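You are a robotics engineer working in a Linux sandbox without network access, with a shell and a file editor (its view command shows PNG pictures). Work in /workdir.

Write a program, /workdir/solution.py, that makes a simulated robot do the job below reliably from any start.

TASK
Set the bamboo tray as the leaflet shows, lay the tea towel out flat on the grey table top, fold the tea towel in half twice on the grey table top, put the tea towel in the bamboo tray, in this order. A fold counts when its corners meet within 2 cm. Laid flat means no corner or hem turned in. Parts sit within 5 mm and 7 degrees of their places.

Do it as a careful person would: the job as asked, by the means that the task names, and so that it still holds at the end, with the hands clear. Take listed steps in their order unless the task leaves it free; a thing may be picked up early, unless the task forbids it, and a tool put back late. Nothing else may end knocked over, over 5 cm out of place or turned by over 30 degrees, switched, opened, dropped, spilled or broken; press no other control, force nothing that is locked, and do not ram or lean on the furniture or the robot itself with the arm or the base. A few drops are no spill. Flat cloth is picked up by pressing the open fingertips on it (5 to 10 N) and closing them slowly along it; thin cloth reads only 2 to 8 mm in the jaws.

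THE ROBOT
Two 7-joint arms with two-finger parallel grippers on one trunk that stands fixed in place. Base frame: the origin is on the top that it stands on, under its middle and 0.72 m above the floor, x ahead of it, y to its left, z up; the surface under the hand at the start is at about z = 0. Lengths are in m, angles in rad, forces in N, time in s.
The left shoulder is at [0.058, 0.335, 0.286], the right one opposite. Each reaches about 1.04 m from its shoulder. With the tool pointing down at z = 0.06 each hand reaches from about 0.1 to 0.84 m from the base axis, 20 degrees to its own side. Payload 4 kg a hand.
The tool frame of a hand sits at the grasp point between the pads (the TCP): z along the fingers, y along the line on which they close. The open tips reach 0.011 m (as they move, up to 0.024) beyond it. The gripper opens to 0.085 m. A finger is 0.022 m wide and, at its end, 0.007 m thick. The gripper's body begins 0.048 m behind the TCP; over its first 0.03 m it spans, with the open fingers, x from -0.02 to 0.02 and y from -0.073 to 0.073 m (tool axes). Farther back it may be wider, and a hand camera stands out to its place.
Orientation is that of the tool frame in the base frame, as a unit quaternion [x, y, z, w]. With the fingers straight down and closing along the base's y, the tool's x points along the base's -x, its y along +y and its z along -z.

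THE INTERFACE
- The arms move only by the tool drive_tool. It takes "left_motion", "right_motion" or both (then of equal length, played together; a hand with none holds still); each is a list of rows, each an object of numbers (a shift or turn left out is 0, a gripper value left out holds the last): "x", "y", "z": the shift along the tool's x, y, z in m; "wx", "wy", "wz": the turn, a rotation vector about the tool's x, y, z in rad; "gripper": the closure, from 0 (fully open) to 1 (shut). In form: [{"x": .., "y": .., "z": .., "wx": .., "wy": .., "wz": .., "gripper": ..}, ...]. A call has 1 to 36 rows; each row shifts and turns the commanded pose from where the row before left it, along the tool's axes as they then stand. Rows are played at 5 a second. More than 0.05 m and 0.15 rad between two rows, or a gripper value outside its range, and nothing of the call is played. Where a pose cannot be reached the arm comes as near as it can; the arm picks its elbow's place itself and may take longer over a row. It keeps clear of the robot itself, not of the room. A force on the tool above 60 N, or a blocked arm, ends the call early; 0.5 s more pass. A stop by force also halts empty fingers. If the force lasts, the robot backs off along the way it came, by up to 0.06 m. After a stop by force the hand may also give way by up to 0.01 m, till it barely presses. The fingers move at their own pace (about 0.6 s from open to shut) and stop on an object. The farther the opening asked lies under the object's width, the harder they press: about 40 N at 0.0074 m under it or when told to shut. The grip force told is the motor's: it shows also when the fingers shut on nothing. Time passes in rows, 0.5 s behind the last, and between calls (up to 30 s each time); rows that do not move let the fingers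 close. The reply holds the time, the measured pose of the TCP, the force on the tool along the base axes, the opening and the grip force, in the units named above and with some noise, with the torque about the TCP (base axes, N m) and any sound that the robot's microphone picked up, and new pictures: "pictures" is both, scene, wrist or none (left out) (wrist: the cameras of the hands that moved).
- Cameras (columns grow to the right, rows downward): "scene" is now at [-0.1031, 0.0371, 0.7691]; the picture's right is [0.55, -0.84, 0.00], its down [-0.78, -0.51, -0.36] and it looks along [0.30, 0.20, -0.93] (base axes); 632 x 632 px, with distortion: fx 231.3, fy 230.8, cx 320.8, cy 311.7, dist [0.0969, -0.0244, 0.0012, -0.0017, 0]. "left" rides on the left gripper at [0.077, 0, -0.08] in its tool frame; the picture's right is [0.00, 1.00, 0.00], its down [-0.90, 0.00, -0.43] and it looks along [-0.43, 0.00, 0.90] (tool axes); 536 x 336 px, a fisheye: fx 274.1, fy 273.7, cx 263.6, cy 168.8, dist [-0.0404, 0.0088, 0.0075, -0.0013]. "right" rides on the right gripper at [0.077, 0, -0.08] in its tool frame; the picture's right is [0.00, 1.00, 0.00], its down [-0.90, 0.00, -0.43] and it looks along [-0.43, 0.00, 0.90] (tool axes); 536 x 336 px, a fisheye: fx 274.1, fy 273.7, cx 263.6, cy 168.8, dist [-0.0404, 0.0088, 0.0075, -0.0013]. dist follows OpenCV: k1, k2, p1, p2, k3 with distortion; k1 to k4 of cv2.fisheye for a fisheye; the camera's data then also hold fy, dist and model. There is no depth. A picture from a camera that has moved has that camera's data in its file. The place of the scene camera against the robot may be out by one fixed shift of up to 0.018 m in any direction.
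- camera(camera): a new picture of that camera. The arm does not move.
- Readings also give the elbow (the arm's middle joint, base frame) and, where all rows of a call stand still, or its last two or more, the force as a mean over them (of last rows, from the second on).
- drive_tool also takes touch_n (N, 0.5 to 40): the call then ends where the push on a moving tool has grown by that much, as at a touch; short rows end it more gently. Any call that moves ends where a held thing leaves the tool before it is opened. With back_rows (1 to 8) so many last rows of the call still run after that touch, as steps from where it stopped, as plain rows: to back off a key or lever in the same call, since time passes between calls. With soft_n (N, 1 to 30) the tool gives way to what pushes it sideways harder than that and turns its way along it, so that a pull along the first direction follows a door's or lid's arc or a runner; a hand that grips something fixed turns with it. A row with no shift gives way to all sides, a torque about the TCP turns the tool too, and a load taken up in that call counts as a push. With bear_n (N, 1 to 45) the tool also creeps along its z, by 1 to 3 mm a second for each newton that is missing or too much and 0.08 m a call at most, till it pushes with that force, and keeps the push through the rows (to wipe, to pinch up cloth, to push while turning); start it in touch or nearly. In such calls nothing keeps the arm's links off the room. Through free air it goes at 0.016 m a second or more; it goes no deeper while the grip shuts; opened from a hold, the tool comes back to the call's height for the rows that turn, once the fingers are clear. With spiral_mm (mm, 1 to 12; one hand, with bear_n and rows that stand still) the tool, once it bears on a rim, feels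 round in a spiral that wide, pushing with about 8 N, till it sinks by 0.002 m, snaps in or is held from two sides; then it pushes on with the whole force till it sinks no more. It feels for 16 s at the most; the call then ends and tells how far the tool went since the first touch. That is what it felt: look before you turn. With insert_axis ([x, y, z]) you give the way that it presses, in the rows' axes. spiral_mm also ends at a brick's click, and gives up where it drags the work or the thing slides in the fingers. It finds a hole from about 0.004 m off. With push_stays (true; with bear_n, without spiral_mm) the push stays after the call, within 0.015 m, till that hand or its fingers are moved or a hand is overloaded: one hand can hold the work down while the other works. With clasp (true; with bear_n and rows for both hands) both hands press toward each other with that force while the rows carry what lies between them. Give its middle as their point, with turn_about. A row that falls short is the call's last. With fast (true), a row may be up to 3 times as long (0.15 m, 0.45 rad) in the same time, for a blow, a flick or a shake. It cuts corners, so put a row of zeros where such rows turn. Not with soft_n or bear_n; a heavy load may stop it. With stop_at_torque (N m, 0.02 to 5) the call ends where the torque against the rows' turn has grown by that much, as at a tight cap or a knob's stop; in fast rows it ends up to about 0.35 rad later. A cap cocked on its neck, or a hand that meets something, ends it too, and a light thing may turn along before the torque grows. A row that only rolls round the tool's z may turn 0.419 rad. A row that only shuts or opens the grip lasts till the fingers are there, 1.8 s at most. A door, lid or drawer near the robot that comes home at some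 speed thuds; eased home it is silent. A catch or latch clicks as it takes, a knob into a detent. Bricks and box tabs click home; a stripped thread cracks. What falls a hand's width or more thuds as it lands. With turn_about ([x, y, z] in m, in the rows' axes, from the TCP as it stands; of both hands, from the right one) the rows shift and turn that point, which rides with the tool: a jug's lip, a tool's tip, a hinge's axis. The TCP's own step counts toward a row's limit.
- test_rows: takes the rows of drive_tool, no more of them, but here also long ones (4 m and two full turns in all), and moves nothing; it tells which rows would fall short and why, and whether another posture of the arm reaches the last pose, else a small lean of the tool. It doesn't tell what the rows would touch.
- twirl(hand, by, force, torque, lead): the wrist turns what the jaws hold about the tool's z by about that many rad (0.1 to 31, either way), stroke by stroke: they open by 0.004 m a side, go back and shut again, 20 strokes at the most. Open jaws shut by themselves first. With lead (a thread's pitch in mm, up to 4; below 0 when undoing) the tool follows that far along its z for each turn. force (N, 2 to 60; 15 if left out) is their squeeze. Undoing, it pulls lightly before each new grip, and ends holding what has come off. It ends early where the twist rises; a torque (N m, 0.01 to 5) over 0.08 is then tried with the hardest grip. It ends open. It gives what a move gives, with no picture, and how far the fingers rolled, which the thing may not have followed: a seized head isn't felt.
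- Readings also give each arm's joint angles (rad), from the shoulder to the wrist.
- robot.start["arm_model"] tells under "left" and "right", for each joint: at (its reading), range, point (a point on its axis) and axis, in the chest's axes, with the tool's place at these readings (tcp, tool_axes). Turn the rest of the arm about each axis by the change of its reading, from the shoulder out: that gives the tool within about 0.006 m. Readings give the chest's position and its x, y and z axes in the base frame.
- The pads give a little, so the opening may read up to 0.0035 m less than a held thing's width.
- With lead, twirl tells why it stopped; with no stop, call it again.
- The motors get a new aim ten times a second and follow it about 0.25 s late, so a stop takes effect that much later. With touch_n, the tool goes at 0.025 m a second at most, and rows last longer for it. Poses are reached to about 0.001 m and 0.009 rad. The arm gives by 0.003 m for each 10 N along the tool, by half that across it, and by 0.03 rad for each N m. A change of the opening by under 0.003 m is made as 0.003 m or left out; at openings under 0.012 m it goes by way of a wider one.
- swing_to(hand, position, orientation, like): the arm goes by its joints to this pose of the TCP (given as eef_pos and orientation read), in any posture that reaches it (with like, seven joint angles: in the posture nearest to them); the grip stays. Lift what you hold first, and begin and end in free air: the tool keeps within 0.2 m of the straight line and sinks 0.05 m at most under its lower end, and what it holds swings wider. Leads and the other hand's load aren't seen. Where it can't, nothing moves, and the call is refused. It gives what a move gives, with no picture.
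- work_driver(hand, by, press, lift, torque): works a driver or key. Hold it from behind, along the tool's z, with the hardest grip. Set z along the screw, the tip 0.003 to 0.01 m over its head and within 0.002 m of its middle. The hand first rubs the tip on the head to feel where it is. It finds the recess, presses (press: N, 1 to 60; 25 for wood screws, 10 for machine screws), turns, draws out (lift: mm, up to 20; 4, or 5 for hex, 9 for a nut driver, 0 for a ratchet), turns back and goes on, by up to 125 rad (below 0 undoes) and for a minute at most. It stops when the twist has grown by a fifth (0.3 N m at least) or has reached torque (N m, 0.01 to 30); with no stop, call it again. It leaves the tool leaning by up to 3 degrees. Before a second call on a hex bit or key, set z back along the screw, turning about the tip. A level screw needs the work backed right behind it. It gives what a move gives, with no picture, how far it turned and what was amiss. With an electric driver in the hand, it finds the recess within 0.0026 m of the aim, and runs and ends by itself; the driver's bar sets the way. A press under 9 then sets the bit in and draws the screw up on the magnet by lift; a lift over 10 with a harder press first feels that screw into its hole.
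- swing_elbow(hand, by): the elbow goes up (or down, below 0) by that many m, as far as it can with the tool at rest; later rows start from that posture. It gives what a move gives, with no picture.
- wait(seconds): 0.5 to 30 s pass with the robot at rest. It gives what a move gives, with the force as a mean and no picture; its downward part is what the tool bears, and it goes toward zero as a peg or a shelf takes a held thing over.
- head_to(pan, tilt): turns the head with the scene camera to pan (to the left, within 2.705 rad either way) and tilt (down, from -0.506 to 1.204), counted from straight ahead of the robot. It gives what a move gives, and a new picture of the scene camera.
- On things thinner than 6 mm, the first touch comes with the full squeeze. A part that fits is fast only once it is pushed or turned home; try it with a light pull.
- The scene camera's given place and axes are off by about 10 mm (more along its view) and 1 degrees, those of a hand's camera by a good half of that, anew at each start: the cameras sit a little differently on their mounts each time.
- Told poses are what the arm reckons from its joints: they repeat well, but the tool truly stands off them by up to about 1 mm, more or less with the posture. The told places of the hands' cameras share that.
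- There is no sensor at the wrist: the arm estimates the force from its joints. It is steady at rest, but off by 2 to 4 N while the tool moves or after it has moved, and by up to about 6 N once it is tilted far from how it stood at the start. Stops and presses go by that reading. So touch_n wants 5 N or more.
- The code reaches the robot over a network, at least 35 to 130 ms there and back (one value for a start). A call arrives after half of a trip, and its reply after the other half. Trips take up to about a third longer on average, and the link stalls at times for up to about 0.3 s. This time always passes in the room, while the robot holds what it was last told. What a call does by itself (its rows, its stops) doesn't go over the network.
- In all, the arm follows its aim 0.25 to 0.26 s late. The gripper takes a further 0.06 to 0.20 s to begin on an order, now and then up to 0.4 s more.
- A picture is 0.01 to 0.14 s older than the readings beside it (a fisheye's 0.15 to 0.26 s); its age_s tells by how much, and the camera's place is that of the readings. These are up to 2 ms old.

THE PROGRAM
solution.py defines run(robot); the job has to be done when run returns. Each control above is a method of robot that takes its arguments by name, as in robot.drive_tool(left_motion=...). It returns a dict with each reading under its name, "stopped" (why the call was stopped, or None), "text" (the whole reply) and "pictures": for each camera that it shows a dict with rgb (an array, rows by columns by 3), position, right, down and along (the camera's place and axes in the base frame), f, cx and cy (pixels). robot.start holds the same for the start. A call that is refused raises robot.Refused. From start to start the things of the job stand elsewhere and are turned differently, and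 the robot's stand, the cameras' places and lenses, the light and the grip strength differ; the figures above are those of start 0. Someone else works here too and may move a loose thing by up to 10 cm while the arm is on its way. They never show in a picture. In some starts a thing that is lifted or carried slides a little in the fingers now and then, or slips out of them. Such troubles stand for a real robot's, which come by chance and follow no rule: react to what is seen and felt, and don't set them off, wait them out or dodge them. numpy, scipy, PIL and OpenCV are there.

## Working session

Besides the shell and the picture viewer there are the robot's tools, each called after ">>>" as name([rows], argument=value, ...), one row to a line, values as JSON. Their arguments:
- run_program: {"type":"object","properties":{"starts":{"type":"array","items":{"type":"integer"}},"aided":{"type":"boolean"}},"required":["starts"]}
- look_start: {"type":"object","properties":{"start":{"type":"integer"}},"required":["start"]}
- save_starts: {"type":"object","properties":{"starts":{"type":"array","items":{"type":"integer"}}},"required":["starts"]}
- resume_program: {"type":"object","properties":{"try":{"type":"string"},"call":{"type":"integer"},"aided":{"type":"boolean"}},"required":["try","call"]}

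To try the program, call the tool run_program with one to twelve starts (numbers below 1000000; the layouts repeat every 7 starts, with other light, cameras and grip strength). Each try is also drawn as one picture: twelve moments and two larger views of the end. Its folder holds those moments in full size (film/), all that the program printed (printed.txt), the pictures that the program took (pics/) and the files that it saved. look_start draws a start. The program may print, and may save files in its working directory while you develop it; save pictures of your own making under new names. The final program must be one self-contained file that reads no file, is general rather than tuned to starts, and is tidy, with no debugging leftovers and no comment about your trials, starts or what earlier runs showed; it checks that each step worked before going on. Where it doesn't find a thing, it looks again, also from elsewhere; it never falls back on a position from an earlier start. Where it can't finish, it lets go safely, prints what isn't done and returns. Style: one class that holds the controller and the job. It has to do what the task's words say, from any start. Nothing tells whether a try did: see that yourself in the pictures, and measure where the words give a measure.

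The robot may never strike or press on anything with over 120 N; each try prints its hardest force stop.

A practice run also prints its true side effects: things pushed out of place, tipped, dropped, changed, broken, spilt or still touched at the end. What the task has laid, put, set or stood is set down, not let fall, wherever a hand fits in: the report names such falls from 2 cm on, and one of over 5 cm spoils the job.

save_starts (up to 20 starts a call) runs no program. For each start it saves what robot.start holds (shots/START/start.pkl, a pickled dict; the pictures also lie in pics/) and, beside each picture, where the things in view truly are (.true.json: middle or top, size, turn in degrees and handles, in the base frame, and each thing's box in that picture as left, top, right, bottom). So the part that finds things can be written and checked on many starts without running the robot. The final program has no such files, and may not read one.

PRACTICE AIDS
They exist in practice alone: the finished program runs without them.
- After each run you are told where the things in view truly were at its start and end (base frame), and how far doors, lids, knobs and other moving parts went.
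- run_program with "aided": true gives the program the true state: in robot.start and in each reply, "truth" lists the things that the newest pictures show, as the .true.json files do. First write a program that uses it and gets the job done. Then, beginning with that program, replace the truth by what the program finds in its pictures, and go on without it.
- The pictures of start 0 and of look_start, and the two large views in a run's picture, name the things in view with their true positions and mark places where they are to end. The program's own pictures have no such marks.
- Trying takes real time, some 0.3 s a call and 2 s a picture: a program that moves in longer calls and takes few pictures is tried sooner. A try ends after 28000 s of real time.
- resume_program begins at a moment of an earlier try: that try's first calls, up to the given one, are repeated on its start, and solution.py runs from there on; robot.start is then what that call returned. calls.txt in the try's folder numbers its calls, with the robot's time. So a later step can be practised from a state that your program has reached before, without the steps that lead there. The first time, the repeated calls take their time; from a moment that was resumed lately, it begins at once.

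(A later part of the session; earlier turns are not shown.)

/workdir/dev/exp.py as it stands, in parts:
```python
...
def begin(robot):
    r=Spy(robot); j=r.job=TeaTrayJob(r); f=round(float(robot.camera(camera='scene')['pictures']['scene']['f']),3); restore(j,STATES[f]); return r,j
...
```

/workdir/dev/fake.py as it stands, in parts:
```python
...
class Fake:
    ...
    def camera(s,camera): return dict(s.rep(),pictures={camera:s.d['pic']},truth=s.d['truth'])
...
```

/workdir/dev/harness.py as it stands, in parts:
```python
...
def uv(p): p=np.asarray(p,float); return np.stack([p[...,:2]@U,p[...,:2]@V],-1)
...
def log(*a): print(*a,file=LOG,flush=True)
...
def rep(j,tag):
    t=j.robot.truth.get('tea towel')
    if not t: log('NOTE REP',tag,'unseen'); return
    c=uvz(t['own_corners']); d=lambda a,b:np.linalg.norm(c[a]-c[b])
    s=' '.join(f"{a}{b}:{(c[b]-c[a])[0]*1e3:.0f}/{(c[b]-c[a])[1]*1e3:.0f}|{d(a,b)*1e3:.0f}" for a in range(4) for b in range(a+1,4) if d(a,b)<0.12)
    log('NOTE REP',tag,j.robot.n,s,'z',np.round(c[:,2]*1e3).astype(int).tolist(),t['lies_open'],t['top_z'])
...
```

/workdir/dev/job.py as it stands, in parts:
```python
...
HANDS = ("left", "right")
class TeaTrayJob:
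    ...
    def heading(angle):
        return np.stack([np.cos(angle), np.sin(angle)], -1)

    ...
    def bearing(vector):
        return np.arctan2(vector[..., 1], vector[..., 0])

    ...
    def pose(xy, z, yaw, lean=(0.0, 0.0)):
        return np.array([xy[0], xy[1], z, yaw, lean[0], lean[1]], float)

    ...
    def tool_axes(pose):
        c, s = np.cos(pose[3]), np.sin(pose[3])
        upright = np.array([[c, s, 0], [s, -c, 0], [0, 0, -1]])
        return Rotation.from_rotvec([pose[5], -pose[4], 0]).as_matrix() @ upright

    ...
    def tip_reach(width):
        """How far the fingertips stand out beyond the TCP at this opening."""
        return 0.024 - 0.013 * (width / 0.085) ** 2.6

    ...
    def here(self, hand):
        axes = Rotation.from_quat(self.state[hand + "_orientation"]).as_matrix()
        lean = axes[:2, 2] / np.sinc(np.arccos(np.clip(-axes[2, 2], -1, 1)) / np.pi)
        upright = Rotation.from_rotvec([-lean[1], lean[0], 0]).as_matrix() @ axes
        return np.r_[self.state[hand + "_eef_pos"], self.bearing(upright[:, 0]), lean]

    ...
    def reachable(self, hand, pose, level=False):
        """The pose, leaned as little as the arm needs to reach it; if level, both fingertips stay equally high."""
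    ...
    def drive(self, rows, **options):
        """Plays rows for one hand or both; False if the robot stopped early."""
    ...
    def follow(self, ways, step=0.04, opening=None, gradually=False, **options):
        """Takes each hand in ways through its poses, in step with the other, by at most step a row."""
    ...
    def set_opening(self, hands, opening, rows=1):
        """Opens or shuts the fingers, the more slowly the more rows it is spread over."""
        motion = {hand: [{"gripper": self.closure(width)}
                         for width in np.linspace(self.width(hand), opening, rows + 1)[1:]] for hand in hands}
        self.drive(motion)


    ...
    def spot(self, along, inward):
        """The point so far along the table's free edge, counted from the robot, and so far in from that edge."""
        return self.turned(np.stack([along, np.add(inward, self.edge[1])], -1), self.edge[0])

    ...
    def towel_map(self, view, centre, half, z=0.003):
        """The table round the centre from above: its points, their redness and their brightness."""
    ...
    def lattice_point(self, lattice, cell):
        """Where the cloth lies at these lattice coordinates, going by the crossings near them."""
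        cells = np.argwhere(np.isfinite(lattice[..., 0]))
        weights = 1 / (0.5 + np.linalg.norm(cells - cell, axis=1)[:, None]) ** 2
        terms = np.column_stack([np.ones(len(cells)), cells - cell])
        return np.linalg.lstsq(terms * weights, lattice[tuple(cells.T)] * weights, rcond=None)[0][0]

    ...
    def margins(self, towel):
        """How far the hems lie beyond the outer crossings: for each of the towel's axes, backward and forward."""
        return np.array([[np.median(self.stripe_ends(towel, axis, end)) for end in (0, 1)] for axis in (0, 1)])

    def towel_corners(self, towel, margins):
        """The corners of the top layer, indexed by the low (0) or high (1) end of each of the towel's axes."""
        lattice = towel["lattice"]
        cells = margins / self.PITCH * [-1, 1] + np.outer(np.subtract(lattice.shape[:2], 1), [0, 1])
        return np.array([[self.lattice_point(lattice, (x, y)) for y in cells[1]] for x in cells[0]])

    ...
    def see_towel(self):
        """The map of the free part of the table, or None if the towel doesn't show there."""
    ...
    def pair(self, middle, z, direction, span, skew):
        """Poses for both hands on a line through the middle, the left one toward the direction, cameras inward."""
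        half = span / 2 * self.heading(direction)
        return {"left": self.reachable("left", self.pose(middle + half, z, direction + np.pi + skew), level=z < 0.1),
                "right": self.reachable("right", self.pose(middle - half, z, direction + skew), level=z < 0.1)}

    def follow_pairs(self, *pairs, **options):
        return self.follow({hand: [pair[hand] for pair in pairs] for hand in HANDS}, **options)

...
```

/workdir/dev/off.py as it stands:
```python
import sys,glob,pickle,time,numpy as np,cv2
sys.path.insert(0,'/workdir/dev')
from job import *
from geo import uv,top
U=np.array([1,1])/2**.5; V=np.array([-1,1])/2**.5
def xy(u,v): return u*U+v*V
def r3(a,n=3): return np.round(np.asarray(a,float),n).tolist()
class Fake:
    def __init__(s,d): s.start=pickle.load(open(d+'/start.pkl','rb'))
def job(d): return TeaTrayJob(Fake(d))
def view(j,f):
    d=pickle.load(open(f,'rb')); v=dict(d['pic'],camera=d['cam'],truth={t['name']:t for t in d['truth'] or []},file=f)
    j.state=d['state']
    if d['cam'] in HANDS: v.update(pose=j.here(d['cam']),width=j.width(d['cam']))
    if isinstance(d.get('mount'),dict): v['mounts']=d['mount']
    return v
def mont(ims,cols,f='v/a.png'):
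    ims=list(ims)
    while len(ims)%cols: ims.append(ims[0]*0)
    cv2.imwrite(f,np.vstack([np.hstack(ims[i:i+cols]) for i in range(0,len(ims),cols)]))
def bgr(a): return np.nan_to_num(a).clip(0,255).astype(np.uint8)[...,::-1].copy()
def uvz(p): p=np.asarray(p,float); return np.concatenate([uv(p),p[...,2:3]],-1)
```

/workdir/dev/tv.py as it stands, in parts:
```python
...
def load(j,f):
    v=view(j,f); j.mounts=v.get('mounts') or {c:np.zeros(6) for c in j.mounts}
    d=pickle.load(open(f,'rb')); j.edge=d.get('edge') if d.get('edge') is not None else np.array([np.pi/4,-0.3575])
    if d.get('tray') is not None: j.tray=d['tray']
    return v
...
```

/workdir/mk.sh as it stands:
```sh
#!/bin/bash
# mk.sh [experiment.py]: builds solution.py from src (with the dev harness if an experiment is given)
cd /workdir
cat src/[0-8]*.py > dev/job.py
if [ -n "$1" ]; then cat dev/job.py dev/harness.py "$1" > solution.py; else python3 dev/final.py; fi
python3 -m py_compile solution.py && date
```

View /workdir/v/a.png

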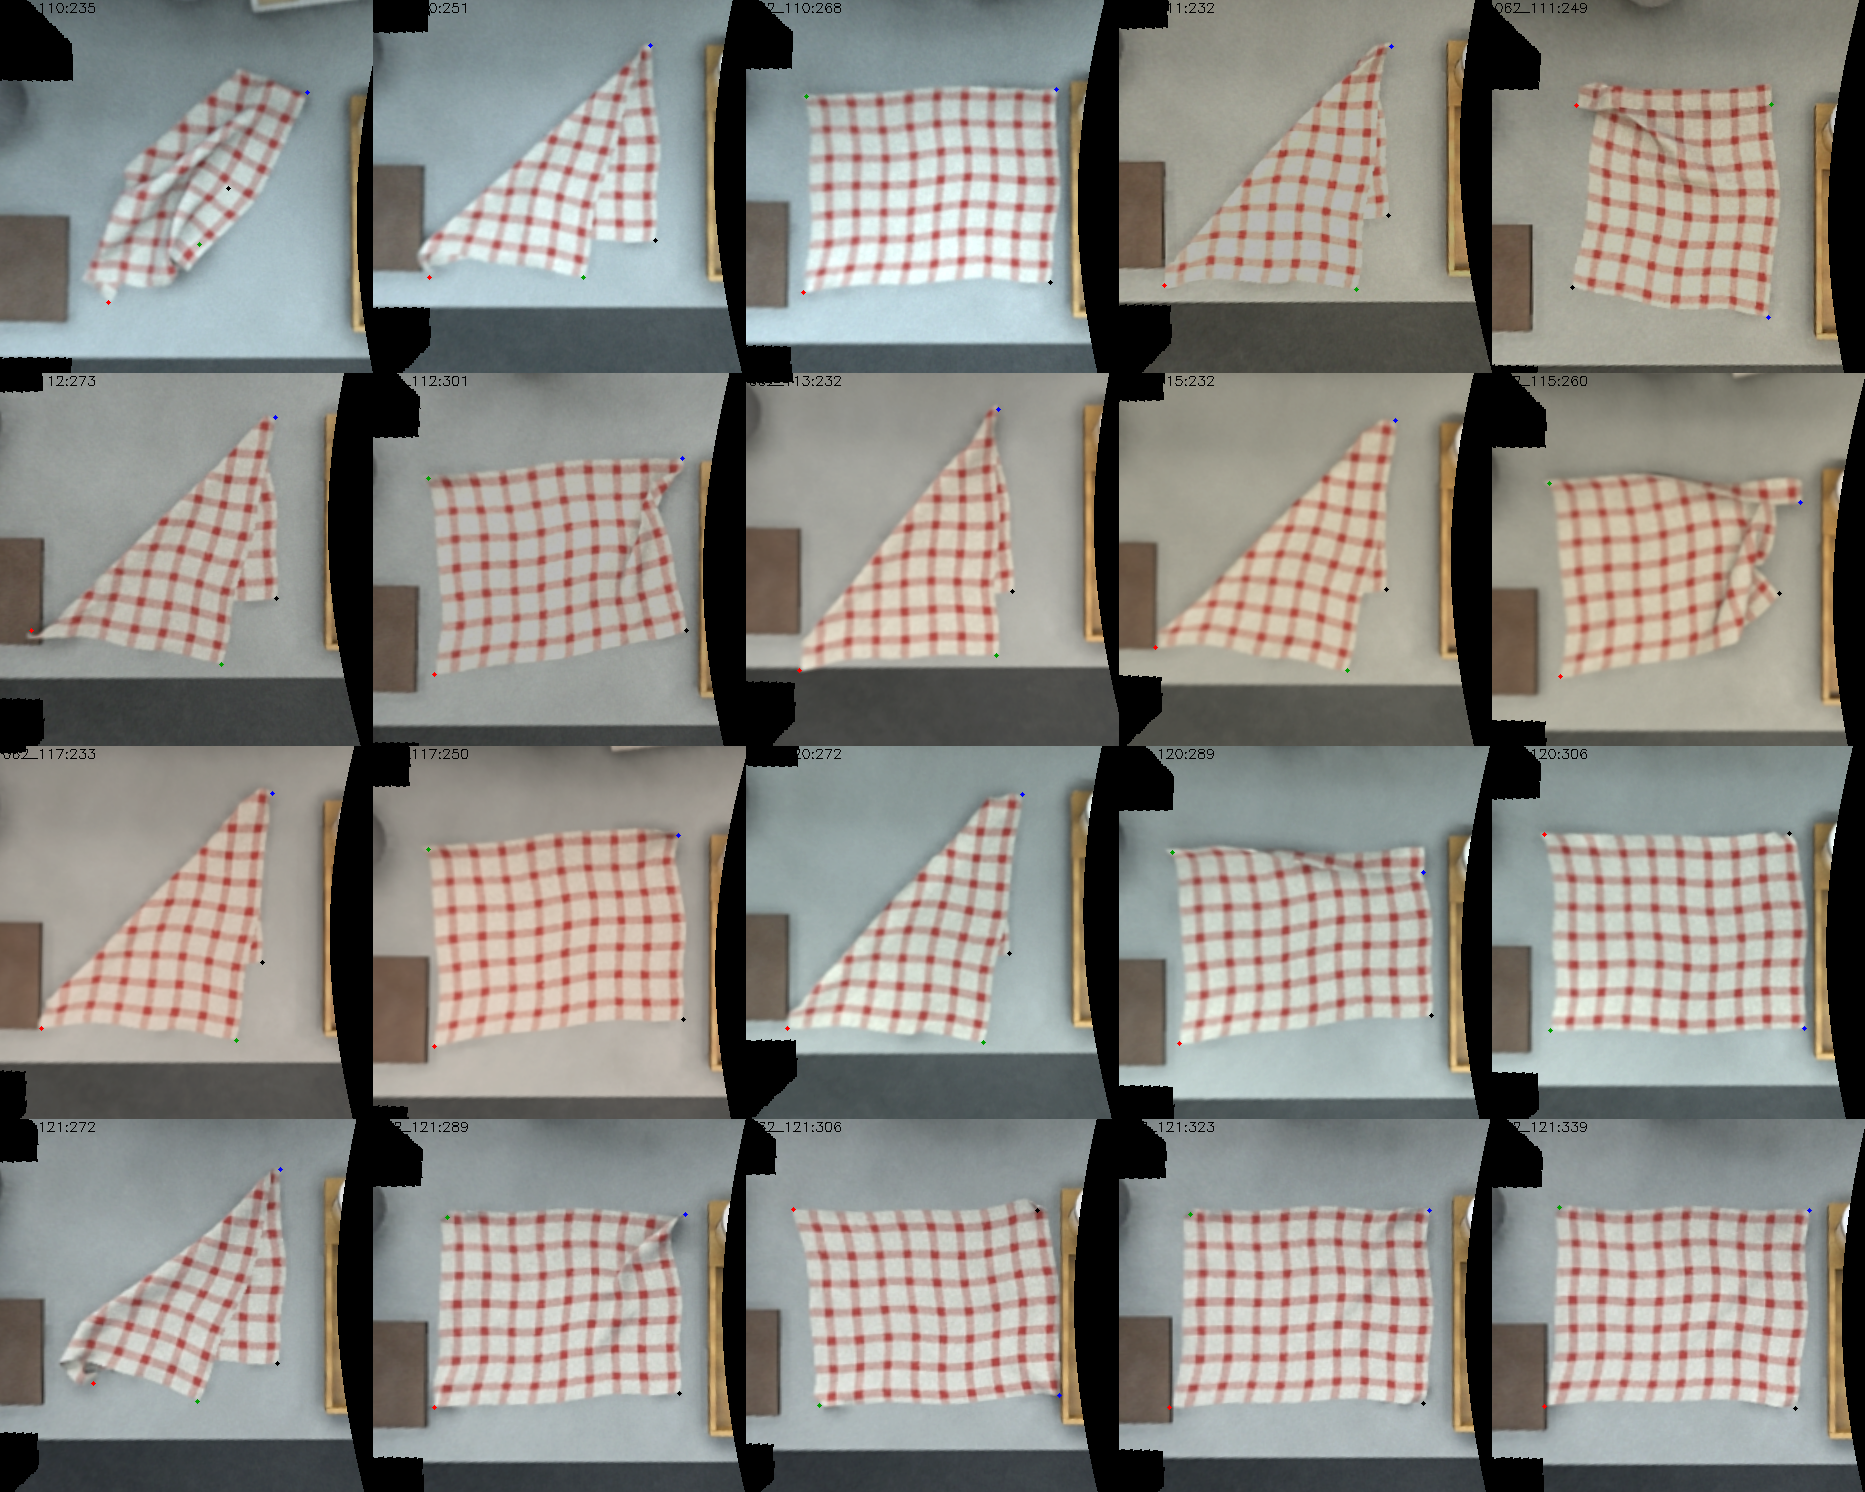

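```bash
cd /workdir && cat dev/tv.py; cat > dev/t23.py <<'E'
import sys,re; sys.path.insert(0,'/workdir/dev')
from tv import *
rows=[]
for R in sorted(sum((glob.glob(f'/workdir/runs/{b}_*') for b in sys.argv[1:]),[])):
    j=job(R); j.note=lambda *a:None; flat=None
    for l in open(R+'/log.txt'):
        m=re.match(r'NOTE REP (FLAT|FOLD1) (\d+)',l)
        if not m: continue
        v=load(j,glob.glob(R+f'/p{int(m.group(2)):04d}_*.pkl')[0]); c=np.array(v['truth']['tea towel']['own_corners']); c=np.c_[uv(c),c[:,2]]
        if m.group(1)=='FLAT':
            t=j.towel_map(v,j.spot(0.31,0.2),0.34); mg=j.margins(t); C=uv(j.towel_corners(t,mg)); L=t['lattice']
            o=np.argsort(c[:,0]); nl,nt=o[:2][np.argsort(c[o[:2],1])]; fl,ft=o[2:][np.argsort(c[o[2:],1])]
            d=j.bearing(C[1].mean(0)-C[0].mean(0)); sh=[j.bearing(C[k,1]-C[k,0])-np.pi/2-d for k in(0,1)]
            loc=[]
            for x in (0.2,7.8):
                a=uv(j.lattice_point(L,(x,4))-j.lattice_point(L,(x,2))); b=uv(j.lattice_point(L,(x+.7,3))-j.lattice_point(L,(x-.7,3))); loc+=[j.bearing(a)-np.pi/2-d,j.bearing(b)-d]
            flat=[np.sign(np.prod(np.diff(mg))),*sh,*loc]; z=c[:,2].copy()
        else:
            y=np.r_[(c[nt]-c[nl])[:2],(c[ft]-c[fl])[:2]]*1e3
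            rows.append([*flat,*y]); print(R[-12:],m.group(2),int(flat[0]),np.round(np.degrees(flat[1:])).astype(int),np.round(y).astype(int),np.round(z[[nl,nt,fl,ft]]*1e3).astype(int))
np.save('/tmp/f1.npy',rows)
E
python3 dev/t23.py 058 062
```

```text
import sys,os; sys.path.insert(0,'/workdir/dev')
from off import *
def draw(j,v,H=0.23,m=None,res=0.001,extra=None):
    t=v['truth'].get('tea towel'); c=None if t is None else np.array(t['own_corners'])
    if m is None: m=uv(c).mean(0)
    g=j.grid(np.array(m),H,res)[::-1]
    im=bgr(j.sample(v,j.lifted(g[...,:1]*U+g[...,1:]*V,0.003)))
    im=(im*(170/max(60,j.table_colour(v).mean()))).clip(0,255).astype(np.uint8)
    px=lambda p:(int(round((uv(p)[0]-m[0]+H)/res)),int(round((m[1]+H-uv(p)[1])/res)))
    tm=j.towel_map(v,xy(*m),H+0.06)
    if tm is not None:
        for o in j.outlines(tm['area']):
            pts=tm['points'][o[:,0,1],o[:,0,0]]; cv2.polylines(im,[np.array([px(p) for p in pts])],True,(0,200,200),1)
        for d,w,l,h in zip(tm['dots'],tm['ways'],tm['lengths'],tm['hems']>=0):
            cv2.circle(im,px(d),5 if h.sum()>1 else 1,(255,0,0) if h.sum()>1 else (0,0,0),-1)
            for k in range(4):
                if h[k]: cv2.line(im,px(d),px(d+w[k]*l[k]),(255,0,0),2)
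    if c is not None:
        for k,p in enumerate(c): cv2.circle(im,px(p),2,(0,160,0),-1); cv2.putText(im,str(k),px(p),0,0.5,(0,160,0),2)
    if extra: extra(im,px,tm)
    return im,tm
def load(j,f):
    v=view(j,f); j.mounts=v.get('mounts') or {c:np.zeros(6) for c in j.mounts}
    d=pickle.load(open(f,'rb')); j.edge=d.get('edge') if d.get('edge') is not None else np.array([np.pi/4,-0.3575])
    if d.get('tray') is not None: j.tray=d['tray']
    return v
if __name__=='__main__':
    j=job('runs/032_start4'); ims=[]
    for f in sys.argv[2:]:
        t0=time.time(); im,tm=draw(j,load(j,f),H=0.21,res=0.0011); ims.append(im); print(f,None if tm is None else (len(tm['dots']),tm['hems'].sum()),round(time.time()-t0,2))
    mont(ims,int(sys.argv[1]))
058_start101 277 1 [-2 -4 -1  0 -1 -2] [ 0 -3 -8 -1] [7 9 4 5]
058_start101 481 1 [-1  0  1 -1  0  2] [ -2  -9 -10  -1] [1 7 1 2]
058_start102 410 1 [ 0 -2  0  1  1 -2] [ 6 -1 -3 -3] [ 2 16  1 10]
058_start102 624 -1 [ 1  2  0 -1  0  3] [-9 -4 -1  1] [ 1  9  1 13]
058_start103 294 1 [-1 -2 -1  1  1 -2] [ -4  -1 -11  -7] [ 1 13  1  4]
058_start104 285 1 [-2 -3 -1  0  0 -1] [-13   6  -7   3] [1 9 2 1]
058_start104 528 -1 [ 1  1  0 -1 -1  1] [-7 -3 -4 10] [1 1 5 1]
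058_start105 277 1 [-3 -3 -2  0  0 -1] [-6  3 -8  3] [1 1 2 3]
058_start105 472 -1 [ 1  2  1 -3 -2  2] [-4  5 21  7] [1 1 1 1]
058_start105 560 -1 [ 3  1 -1  0  1  0] [-57  13  -6  16] [4 1 1 2]
058_start106 278 1 [-3 -4 -1  0  1 -1] [-1  1 -4  3] [ 1  9  4 13]
058_start107 294 1 [-2 -1 -1  0  1 -2] [-4  1 -3 -6] [ 1  3  1 10]
058_start107 495 1 [-1 -1 -1  0  1 -2] [ -5  -2  -7 -11] [ 1  2  1 11]
058_start108 277 1 [-2 -3 -1  0 -1 -1] [-6  4 -6  4] [ 2 10  1  9]
058_start108 538 -1 [ 3  2 -1  1  1  0] [-71 -18   2  23] [ 1  7 10 10]
058_start109 277 1 [-2 -3 -1  1  0 -1] [ 1 -2 -6  0] [ 1 10  3 10]
058_start109 444 -1 [ 3  2 -1  1  1  0] [-6  0 -6 -3] [6 1 3 1]
058_start109 655 1 [ 1  0  2  2  2 -1] [ 14 -16  -3 -18] [ 1  9  8 11]
/058_start98 297 1 [-2 -3 -1  1 -1 -1] [-8  5 -3  4] [ 1 10  2 12]
/058_start98 457 -1 [ 2  0 -2  2 -1 -1] [-1  2 -4 -3] [ 6  1 11  1]
/058_start98 621 1 [-2 -2 -2  2  2 -1] [-6  6 -3  0] [ 1 17  1  9]
/058_start99 279 1 [-2 -3 -2  0  1  0] [-4  1 -6  1] [ 2  7  2 13]
062_start110 296 1 [-2 -3 -1  1 -2 -2] [ 0  0 -8  3] [2 9 3 6]
062_start111 311 1 [-1 -2 -1  1  1 -1] [-1 -8 -6 -4] [ 2 11  2  4]
062_start112 346 1 [-2 -3 -1  0  0  0] [-2  1 -5  2] [1 8 2 8]
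062_start113 277 1 [-3 -3 -3 -1  0 -1] [-1  3 -8  0] [ 1 10  4  9]
062_start114 278 1 [-1 -2  0  1  1  0] [ 0 -3  7 -1] [ 5  9  2 17]
062_start115 432 1 [-1 -1  1  0  2  0] [ 1  1 -6 -8] [ 6 14  1  8]
062_start116 279 1 [-1 -3  1  1  0 -1] [-2 -2 -4  2] [ 1 10  2 11]
062_start117 299 -1 [ 1  2  0 -1  0  2] [-4 -4 -2 -9] [ 1  4  1 14]
062_start118 277 1 [-1 -3 -1  0  0 -1] [23 -4 -4 -1] [ 1 12  3 11]
062_start119 277 1 [-2 -3 -2  0 -1 -2] [-1  0 -6  1] [ 1 10  3  8]
062_start120 334 -1 [ 1  1  0 -1 -1  2] [-8  2 -1 -5] [1 8 1 5]
062_start121 388 -1 [ 1  2  1 -1  0  2] [ -2  -9   1 -13] [ 1 14  1 17]
```

```bash
cd /workdir && cat mkr.sh; cat dev/resumes.txt | tail -5 | cut -c1-300; cat dev/cross.py | head -50; cat dev/lp.py; cat src/20_camera.py
```

```text
#!/bin/bash
cd /workdir; cat > dev/body.py; python3 dev/mkres.py dev/body.py > dev/exp.py && ./mk.sh dev/exp.py
058_start103 058_start104 058_start98 058_start108 058_start99 058_start101
M=np.array([[0.014,0.026],[0.026,0.014]])
def cross(j,strip,margins,way,inset,offset,pics=False):
    self=j; overhang=0.02
    for _ in range(3):
        across, lengthwise = self.towel_axes(strip)
        near, far = self.strip_corners(strip, margins)
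        end, yaw = near + inset * across, self.bearing(-lengthwise)
        start, goal = (self.pose(place + (0.07-inset) * across + 0.06 * lengthwise, 0, yaw) for place in (end, self.at_edge(end, lengthwise, -overhang)))
        self.slide(start, [goal], 4)
        strip = self.see_towel(); rep(j,'SLID')
        near, far = self.strip_corners(strip, margins)
        lengthwise = self.heading(self.bearing(far - near)); across = self.turned(lengthwise, -np.pi / 2); end = near + inset * across
        if abs(self.on_table(end)[1] + overhang) < 0.006 and self.grip_overhang(end, lengthwise, 0.05): break
    start = self.here("right")[:2]
    goal = far + inset * across - (offset + (start - near) @ lengthwise) * lengthwise
    poses=[self.tipped(start + part * (goal - start), z, lengthwise, lean) for part, z, lean in way]
    if pics:
        j.move('left',P(0.66,-0.15,0.25,0),P(0.62,-0.2,0.14,0,50,180),opening=0.085)
        for p in poses: self.move('right',p,step=0.02); j.robot.camera(camera='left')
    else: self.move("right",*poses,step=0.02)
    self.comb_out(["right"], lengthwise)
    if pics: j.robot.camera(camera='left'); j.move('left',P(0.66,-0.15,0.25,0))
import pickle,cv2,numpy as np,glob,sys
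sys.path.insert(0,'/workdir/dev')
from off import mont
ims=[]
for R in sys.argv[1:]:
  for f in sorted(glob.glob(f'/workdir/runs/{R}*/p0*left.pkl')):
    d=pickle.load(open(f,'rb')); im=d['pic']['rgb'][...,::-1][:,68:468].copy(); cv2.putText(im,f[-14:-9],(5,15),0,0.5,(0,0,255),1); ims.append(im)
mont(ims,4)

    # ------------------------------------------------------------------ cameras

    def look(self, camera):
        """A picture taken once the arms have settled."""
        self.state = self.robot.wait(seconds=0.5)
        view = dict(self.robot.camera(camera=camera)["pictures"][camera], camera=camera)
        if camera in HANDS:
            view.update(pose=self.here(camera), width=self.width(camera))
        return view

    def viewpoint(self, hand, target, distance, yaw):
        """A pose within reach from which the hand's camera has the target in the middle of its free view."""
        away = self.heading(self.bearing(target[:2] - self.foot(hand)))
        if np.linalg.norm(target[:2] - self.foot(hand)) < 0.35:
            away = -away
        for tip in np.arange(0, 1.1, 0.06):
            pose = self.pose(target, 0, yaw, tip * away)
            pose[:3] = target - self.tool_axes(pose) @ [0.05 - 0.25 * distance, 0, distance]
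            if self.posture(hand, pose) is not None:
                break
        return pose

    def look_at(self, hand, target, distance, yaw):
        self.move(hand, self.viewpoint(hand, target, distance, yaw))
        return self.look(hand)

    def camera_frame(self, view, mount=None):
        mount = self.mounts[view["camera"]] if mount is None else mount
        axes = np.column_stack([view["right"], view["down"], view["along"]])
        return view["position"] + axes @ mount[:3], axes @ cv2.Rodrigues(mount[3:])[0]

    def project(self, view, points):
        position, axes = self.camera_frame(view)
        x, y, z = np.moveaxis((points - position) @ axes, -1, 0)
        k = view["dist"]
        if view["model"] == "fisheye":
            radius = np.hypot(x, y) + 1e-9
            angle = np.arctan2(radius, z)
            scale = angle * np.polyval([k[3], k[2], k[1], k[0], 1], angle ** 2) / radius
            a, b, outside = x * scale, y * scale, angle > 1.08
        else:
            x, y = x / np.maximum(z, 0.01), y / np.maximum(z, 0.01)
            square = x * x + y * y
            scale = np.polyval([k[4], k[1], k[0], 1], square)
            a = x * scale + 2 * k[2] * x * y + k[3] * (square + 2 * x * x)
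            b = y * scale + 2 * k[3] * x * y + k[2] * (square + 2 * y * y)
            outside = square > 3.5
        pixels = np.stack([view["f"] * a + view["cx"], view["fy"] * b + view["cy"]], -1)
        return np.where(outside[..., None], -99.0, pixels)

    def unhidden(self, view):
        """The picture as floats, blank (NaN) where the camera's own fingers stand in it."""
        picture = view["rgb"].astype(np.float32)
        if view["camera"] in HANDS:
            gap, tip = view["width"] / 2, self.tip_reach(view["width"])
            links = [(0.0125, gap - 0.001, gap + 0.009, tip + 0.001), (0.0125, gap - 0.001, gap + 0.016, tip - 0.038),
                     (0.021, 0.7 * gap - 0.008, 0.6 * gap + 0.042, -0.042), (0.021, 0, 0.07, -0.056)]
            hidden = np.zeros(picture.shape[:2], np.uint8)
            for side in (-1, 1):
                for pair in zip(links, links[1:]):
                    box = np.array([[x, side * y, z] for half, *ys, z in pair for x in (-half, half) for y in ys])
                    pixels = self.project(view, view["pose"][:3] + box @ self.tool_axes(view["pose"]).T)
                    cv2.fillConvexPoly(hidden, cv2.convexHull(pixels[pixels[:, 0] > -99].astype(np.int32)), 1)
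            picture[hidden > 0] = np.nan
        return picture

    def sample(self, view, points):
        """The colours that the picture shows at a two-dimensional array of points; NaN where it shows none."""
        pixels = self.project(view, points).astype(np.float32)
        return cv2.remap(self.unhidden(view), pixels, None, cv2.INTER_LINEAR, borderValue=(np.nan,) * 3)

    @staticmethod
    def grid(centre, half, pitch):
        """Points round the centre, with x growing along the columns and y along the rows."""
        steps = np.arange(-round(half / pitch), round(half / pitch) + 1) * pitch
        return np.stack(np.meshgrid(steps, steps), -1) + centre[:2]

    @staticmethod
    def brightness(colours):
        return colours.mean(-1) / (np.nansum(colours) / (np.isfinite(colours).sum() + 1) + 1)

    @staticmethod
    def warmth(colours):
        return (colours[..., 0] - colours[..., 2]) / (colours.sum(-1) + 20)

    def edge_points(self, view, shade, points, normals, reach):
        """Where the shade rises most steeply along each normal, and whether that is a clear edge."""
        steps = np.linspace(-reach, reach, 41)
        normals = self.lifted(normals, 0)
        profiles = shade(self.sample(view, points[:, None] + steps[:, None] * normals[:, None]))
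        slopes = ndimage.gaussian_filter1d(profiles, max(1, 0.016 / reach), axis=1, order=1, mode="nearest")
        seen = np.isfinite(slopes).all(1)
        slopes = np.nan_to_num(slopes)
        best = slopes[:, 1:-1].argmax(1) + 1
        before, peak, after = (slopes[np.arange(len(points)), best + k] for k in (-1, 0, 1))
        shifts = steps[best] + np.clip((before - after) / (2 * (before - 2 * peak + after) - 1e-9), -1, 1) * reach / 20
        return points + shifts[:, None] * normals, seen & (peak > 0.001) & (peak > before) & (peak > after)

    @staticmethod
    def outlines(mask):
        return cv2.findContours(mask.astype(np.uint8), cv2.RETR_EXTERNAL, cv2.CHAIN_APPROX_NONE)[0]

    def best_rectangle(self, mask, points, size):
        """Middle and turn (x, y, yaw) of the patch in the mask that is a rectangle of these half sides, or None."""
        best, least = None, 0.022
        for outline in self.outlines(ndimage.binary_opening(mask, iterations=2)):
            corners = points[outline[:, 0, 1], outline[:, 0, 0]].astype(np.float32)
            middle, sides, turn = cv2.minAreaRect(corners)
            for halves, quarter in ((sides, 0), (sides[::-1], 90)):
                error = np.abs(np.divide(halves, 2) - size).max()
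                if error < least and cv2.contourArea(corners) > 0.55 * sides[0] * sides[1]:
                    best, least = np.r_[middle, np.radians(turn + quarter)], error
        return best
```

```bash
cd /workdir && cat dev/mkres.py; cat dev/body.py | head -30; cat dev/xr.sh; ls runs/062_start118 | head -40; grep -n "" runs/062_start118/calls.txt | sed -n '260,278p' | cut -c1-200
```

```text
# mkres.py body.py: experiment that restores the state of whichever known run it is resumed in
import sys,glob,pickle,numpy as np
S={}
for R in sorted(glob.glob('/workdir/runs/*_start*')):
    if R.split('/')[-1] not in open('/workdir/dev/resumes.txt').read().split(): continue
    fs=sorted(glob.glob(R+'/p0*.pkl')); d=pickle.load(open(fs[-1],'rb'))
    sc=[f for f in fs if 'scene' in f][0]; key=round(float(pickle.load(open(sc,'rb'))['pic']['f']),3)
    S[key]=dict(mount={k:np.round(v,5).tolist() for k,v in d['mount'].items()},edge=None if d['edge'] is None else np.round(d['edge'],5).tolist(),tray=np.round(d['tray'],5).tolist())
print('STATES=',S)
print('''def begin(robot):
    r=Spy(robot); j=r.job=TeaTrayJob(r); f=round(float(robot.camera(camera='scene')['pictures']['scene']['f']),3); restore(j,STATES[f]); return r,j''')
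print(open(sys.argv[1]).read())
M=np.array([[0.014,0.026],[0.026,0.014]])
def cross(j,strip,margins,way,inset,offset,pics=False):
    self=j; overhang=0.02
    for _ in range(3):
        across, lengthwise = self.towel_axes(strip)
        near, far = self.strip_corners(strip, margins)
        end, yaw = near + inset * across, self.bearing(-lengthwise)
        start, goal = (self.pose(place + (0.07-inset) * across + 0.06 * lengthwise, 0, yaw) for place in (end, self.at_edge(end, lengthwise, -overhang)))
        self.slide(start, [goal], 4)
        strip = self.see_towel(); rep(j,'SLID')
        near, far = self.strip_corners(strip, margins)
        lengthwise = self.heading(self.bearing(far - near)); across = self.turned(lengthwise, -np.pi / 2); end = near + inset * across
        if abs(self.on_table(end)[1] + overhang) < 0.006 and self.grip_overhang(end, lengthwise, 0.05): break
    start = self.here("right")[:2]
    goal = far + inset * across - (offset + (start - near) @ lengthwise) * lengthwise
    poses=[self.tipped(start + part * (goal - start), z, lengthwise, lean) for part, z, lean in way]
    if pics:
        j.move('left',P(0.66,-0.15,0.25,0),P(0.62,-0.2,0.14,0,50,180),opening=0.085)
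        for p in poses: self.move('right',p,step=0.02); j.robot.camera(camera='left')
    else: self.move("right",*poses,step=0.02)
    self.comb_out(["right"], lengthwise)
    if pics: j.robot.camera(camera='left'); j.move('left',P(0.66,-0.15,0.25,0))
def rel(j,tag,way):
    j.robot.camera(camera='left'); t=j.robot.truth.get('tea towel')
    if t: c=np.array(t['own_corners']); h=j.here('right'); A=j.tool_axes(h); log('NOTE REP',tag,j.robot.n,'tool',np.round((c-h[:3])@A*1e3).astype(int).tolist())
def stow(j,packet,line,opening=0.06,inset=0.048):
    self=j; self.find_tray(); self.park("left")
    inward = self.heading(self.edge[0] + np.pi / 2)
    axes, low, high = self.towel_bounds(packet)
    half, middle = (high - low)[1] / 2, (low + high) / 2 @ axes
#!/bin/bash
# xr.sh 'way' inset offset pics
cd /workdir; (cat dev/cross.py; cat <<EOT
def run(robot):
    r,j=begin(robot); s=j.see_towel(); rep(j,'FOLD1')
    cross(j,s,M,$1,$2,$3,$4)
    j.see_towel(); rep(j,'FOLD2'); print(*[l for l in open('log.txt') if 'REP' in l])
EOT
) > /tmp/b.py; ./mkr.sh < /tmp/b.py
calls.txt
film
film.png
log.txt
p0002_scene.pkl
p0006_right.pkl
p0009_right.pkl
p0012_right.pkl
p0015_right.pkl
p0018_right.pkl
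p0021_right.pkl
p0025_left.pkl
p0028_left.pkl
p0031_left.pkl
p0034_left.pkl
p0037_left.pkl
p0040_left.pkl
p0043_left.pkl
p0046_left.pkl
p0049_left.pkl
p0052_left.pkl
p0056_left.pkl
p0063_left.pkl
p0070_left.pkl
p0073_left.pkl
p0077_left.pkl
p0084_left.pkl
p0091_left.pkl
p0094_left.pkl
p0098_left.pkl
p0105_left.pkl
p0112_left.pkl
p0115_left.pkl
p0119_left.pkl
p0126_left.pkl
p0133_left.pkl
p0136_left.pkl
p0140_left.pkl
p0147_left.pkl
p0154_left.pkl
260:260 471.8 s wait
261:261 471.8 s camera
262:262 479.6 s drive_tool
263:263 481.1 s drive_tool
264:264 489.5 s drive_tool
265:265 490.2 s drive_tool
266:266 492.6 s drive_tool
267:267 494.8 s drive_tool
268:268 500.2 s drive_tool
269:269 502.1 s drive_tool
270:270 503.5 s drive_tool
271:271 505.2 s drive_tool
272:272 506.6 s drive_tool
273:273 510.3 s drive_tool
274:274 511.5 s drive_tool
275:275 514.6 s drive_tool
276:276 515.7 s wait
277:277 515.7 s camera
278:278 519.6 s drive_tool
```

```bash
cd /workdir && echo "062_start118 062_start121 062_start115 062_start120 062_start117 062_start113" > dev/resumes.txt && ./mkr.sh <<'E'
def pic(j,tag):
    j.robot.camera(camera='right'); j.robot.camera(camera='scene'); rep(j,tag)
def run(robot):
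    r,j=begin(robot); self=j
    span=np.linalg.norm(j.here('left')[:2]-j.here('right')[:2]); pic(j,'HANG')
    end=j.spot(0.398,0.19); d=j.edge[0]+np.pi/2; forward=-j.heading(d+np.pi/2)
    j.follow_pairs(*(j.pair(end-back*forward,z,d,span,0) for back,z in [(0.23, 0.19), (0.23, 0.158), (0.17, 0.135), (0.11, 0.11), (0.04, 0.065), (0, 0.034)]),step=0.025); pic(j,'LAID')
    hands=HANDS
    starts = {hand: self.here(hand) for hand in hands}
    tips = {hand: pose[:2] + self.tip_reach(0) * self.tool_axes(pose)[:2, 2] for hand, pose in starts.items()}
    def at(ahead, more=0.0):
        return {hand: [self.reachable(hand, self.pose(tips[hand] + ahead * forward, 0.035 + more, pose[3]), level=True)] for hand, pose in starts.items()}
    self.set_opening(hands, 0.03, rows=3); pic(j,'OPEN')
    self.follow(at(0.032), step=0.01); pic(j,'COMB')
    self.drive({hand: [{}] * 6 for hand in hands}, bear_n=8); pic(j,'PRESS')
    self.follow(at(0.032, 0.05), step=0.02); pic(j,'UP')
    j.see_towel(); rep(j,'FOLD1'); print(*[l for l in open('log.txt') if 'REP' in l])
E
```

```text
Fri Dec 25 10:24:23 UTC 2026
```

>>> resume_program(try="062_start118", call=267, aided=true)

```text
start 118: the program ran to its end; ended at 517 s after 23 calls; force stops 0; side effects: none; picture: runs/063_start118/film.png
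truly, at the start (base frame, m): brewing cup middle [0.402, 0.113, 0.037], turned 34.0 degrees; steel infuser middle [0.27, 0.023, 0.032], turned 34.0 degrees; china lid middle [0.391, 0.006, 0.021], turned 34.0 degrees; tasting bowl middle [0.316, -0.045, 0.027], turned 34.0 degrees; sample jar middle [0.458, 0.048, 0.032], turned 34.0 degrees; sand timer middle [0.333, 0.072, 0.042], turned 34.0 degrees; tea towel middle [0.588, 0.655, 0.017], its own corners [[0.648, 0.542, 0.001], [0.746, 0.611, 0.001], [0.558, 0.821, 0.001], [0.446, 0.727, 0.001]], 43% lying open; grey table top top [0.235, 0.289, 0.0], turned -135.0 degrees; bamboo tray top [0.589, 0.309, 0.006], turned 45.0 degrees; short parts board middle [0.359, 0.035, 0.003], turned 34.0 degrees; tasting leaflet middle [0.206, 0.612, 0.133], turned 45.0 degrees; bamboo tray middle [0.56, 0.338, 0.012], turned 45.0 degrees
truly, at the end (base frame, m): brewing cup middle [0.413, 0.354, 0.037], turned 62.0 degrees; steel infuser middle [0.412, 0.354, 0.052], turned 83.0 degrees; china lid middle [0.413, 0.354, 0.086], turned 59.0 degrees; tasting bowl middle [0.468, 0.41, 0.027], turned 63.0 degrees; sample jar middle [0.517, 0.459, 0.032], turned 63.0 degrees; sand timer middle [0.555, 0.495, 0.042], turned 62.0 degrees; tea towel middle [0.367, 0.131, 0.003], its own corners [[0.455, -0.042, 0.003], [0.474, -0.029, 0.014], [0.195, 0.198, 0.013], [0.196, 0.202, 0.001]], 52% lying open; grey table top top [0.235, 0.289, 0.0], turned -135.0 degrees; bamboo tray top [0.589, 0.309, 0.006], turned 45.0 degrees; bamboo tray middle [0.56, 0.338, 0.012], turned 45.0 degrees; tasting leaflet middle [0.206, 0.612, 0.133], turned 45.0 degrees
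NOTE REP HANG 2 01:-23/19|34 23:18/-18|25 z [43, 59, 48, 46] 0.14 0.18
 NOTE REP LAID 5 01:4/-4|12 23:2/-1|12 z [3, 14, 13, 1] 0.48 0.025
 NOTE REP OPEN 8 01:3/-3|14 23:3/-1|11 z [1, 14, 12, 1] 0.51 0.023
 NOTE REP COMB 11 01:19/-4|22 23:4/1|13 z [3, 14, 13, 1] 0.52 0.018
 NOTE REP PRESS 14 01:23/-4|26 23:4/2|13 z [2, 14, 13, 1] 0.52 0.017
 NOTE REP UP 17 01:23/-4|26 23:4/2|13 z [3, 14, 13, 1] 0.52 0.021
 NOTE REP FOLD1 22 01:23/-4|26 23:4/2|13 z [3, 14, 13, 1] 0.52 0.021
```

```bash
cd /workdir; python3 - <<'E'
import pickle,cv2,numpy as np,glob,sys
sys.path.insert(0,'/workdir/dev')
from off import mont
ims=[]
for f in sorted(glob.glob('/workdir/runs/063*/p0*right.pkl'))[:6]:
    d=pickle.load(open(f,'rb')); im=cv2.resize(d['pic']['rgb'][...,::-1][:,88:448].copy(),None,fx=1.7,fy=1.7,interpolation=cv2.INTER_CUBIC); cv2.putText(im,f[-15:-10],(5,15),0,0.5,(0,0,255),1); ims.append(im)
mont(ims,3)
E
cut -c1-260 runs/063*/log.txt
```

```text
1 camera right towel [[0.134, -0.305, 0.043], [0.111, -0.288, 0.058], [0.38, -0.05, 0.048], [0.397, -0.066, 0.046]] 0.14 0.18
2 camera scene towel [[0.134, -0.305, 0.043], [0.111, -0.286, 0.059], [0.38, -0.049, 0.048], [0.397, -0.066, 0.046]] 0.14 0.18
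NOTE REP HANG 2 01:-23/19|34 23:18/-18|25 z [43, 59, 48, 46] 0.14 0.18
3 drive_tool t500/34  l[0.3977, -0.0214, 0.0337] w0.0024 F[0.0, -0.9, -0.8] q[0.0, 0.5, -0.3, 2.5, 0.8, 0.2, -0.3] r[0.3982, -0.3195, 0.0352] w0.0028 F[-3.1, -0.7, 1.3] q[0.4, 1.0, -0.6, 1.3, 0.6, 1.0, 1.3] 
4 camera right towel [[0.285, -0.349, 0.003], [0.288, -0.352, 0.014], [0.279, 0.009, 0.013], [0.281, 0.008, 0.001]] 0.48 0.025
5 camera scene towel [[0.285, -0.349, 0.003], [0.288, -0.352, 0.014], [0.279, 0.009, 0.013], [0.281, 0.008, 0.001]] 0.48 0.025
NOTE REP LAID 5 01:4/-4|12 23:2/-1|12 z [3, 14, 13, 1] 0.48 0.025
6 drive_tool t502/47  l[0.3974, -0.0206, 0.0339] w0.0304 F[0.0, -0.1, -0.2] q[0.0, 0.5, -0.3, 2.5, 0.8, 0.2, -0.3] r[0.398, -0.3198, 0.0342] w0.03 F[-1.4, -1.4, 1.2] q[0.4, 1.0, -0.6, 1.3, 0.6, 1.0, 1.3] 
7 camera right towel [[0.284, -0.349, 0.001], [0.286, -0.351, 0.014], [0.279, 0.008, 0.012], [0.281, 0.007, 0.001]] 0.51 0.023
8 camera scene towel [[0.284, -0.349, 0.001], [0.286, -0.351, 0.014], [0.279, 0.008, 0.012], [0.281, 0.007, 0.001]] 0.51 0.023
NOTE REP OPEN 8 01:3/-3|14 23:3/-1|11 z [1, 14, 12, 1] 0.51 0.023
9 drive_tool t504/55  l[0.4301, -0.0218, 0.0352] w0.0304 F[1.0, 1.0, -2.4] q[-0.1, 0.5, -0.4, 2.4, 0.8, 0.3, -0.2] r[0.4298, -0.3186, 0.0357] w0.03 F[-0.6, -1.7, 0.0] q[0.5, 1.1, -0.6, 1.1, 0.6, 1.1, 1.3] 
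10 camera right towel [[0.291, -0.351, 0.003], [0.31, -0.355, 0.014], [0.278, 0.005, 0.013], [0.282, 0.006, 0.001]] 0.52 0.018
11 camera scene towel [[0.291, -0.351, 0.003], [0.31, -0.355, 0.014], [0.278, 0.005, 0.013], [0.282, 0.006, 0.001]] 0.52 0.018
NOTE REP COMB 11 01:19/-4|22 23:4/1|13 z [3, 14, 13, 1] 0.52 0.018
12 drive_tool t506/65 {'bear_n': 8} l[0.4286, -0.0223, 0.0243] w0.0316 F[0.5, 0.5, 10.3] q[-0.1, 0.6, -0.3, 2.4, 0.9, 0.2, -0.2] r[0.4311, -0.3192, 0.0264] w0.0304 F[0.1, -1.2, 6.2] q[0.5, 1.1, -0.6, 1.1, 0.6, 1.1, 1.3] 
13 camera right towel [[0.293, -0.351, 0.002], [0.317, -0.355, 0.014], [0.279, 0.003, 0.013], [0.282, 0.005, 0.001]] 0.52 0.017
14 camera scene towel [[0.293, -0.351, 0.002], [0.317, -0.355, 0.014], [0.279, 0.003, 0.013], [0.282, 0.005, 0.001]] 0.52 0.017
NOTE REP PRESS 14 01:23/-4|26 23:4/2|13 z [2, 14, 13, 1] 0.52 0.017
15 drive_tool t507/74  l[0.4308, -0.021, 0.0829] w0.0304 F[0.3, 0.2, -2.6] q[-0.4, 0.4, -0.6, 2.4, 0.6, 0.5, -0.0] r[0.4286, -0.3187, 0.0809] w0.03 F[1.1, 0.3, -1.7] q[0.5, 1.0, -0.6, 1.1, 0.6, 1.2, 1.3] 
16 camera right towel [[0.292, -0.351, 0.003], [0.315, -0.356, 0.014], [0.278, 0.002, 0.013], [0.281, 0.004, 0.001]] 0.52 0.021
17 camera scene towel [[0.292, -0.351, 0.003], [0.315, -0.356, 0.014], [0.278, 0.002, 0.013], [0.281, 0.004, 0.001]] 0.52 0.021
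NOTE REP UP 17 01:23/-4|26 23:4/2|13 z [3, 14, 13, 1] 0.52 0.021
18 drive_tool t511/82  l[0.6804, -0.0224, 0.3291] w0.0848 F[-0.4, 0.3, -2.7] q[-0.6, 0.4, -0.5, 1.3, 0.2, 1.5, -0.6] 
19 drive_tool t512/84  r[0.4286, -0.3193, 0.1493] w0.03 F[-0.1, -0.2, -0.2] q[0.5, 1.0, -0.6, 1.0, 0.5, 1.3, 1.4] 
20 drive_tool t516/90  r[0.3574, -0.1607, 0.3847] w0.0853 F[-0.9, -0.5, -0.9] q[0.9, 0.7, -0.3, 0.7, 0.2, 1.8, -0.3] 
21 wait t516/91 {'seconds': 0.5} 
22 camera right towel [[0.292, -0.351, 0.003], [0.315, -0.356, 0.014], [0.278, 0.002, 0.013], [0.281, 0.004, 0.001]] 0.52 0.021
NOTE REP FOLD1 22 01:23/-4|26 23:4/2|13 z [3, 14, 13, 1] 0.52 0.021
```

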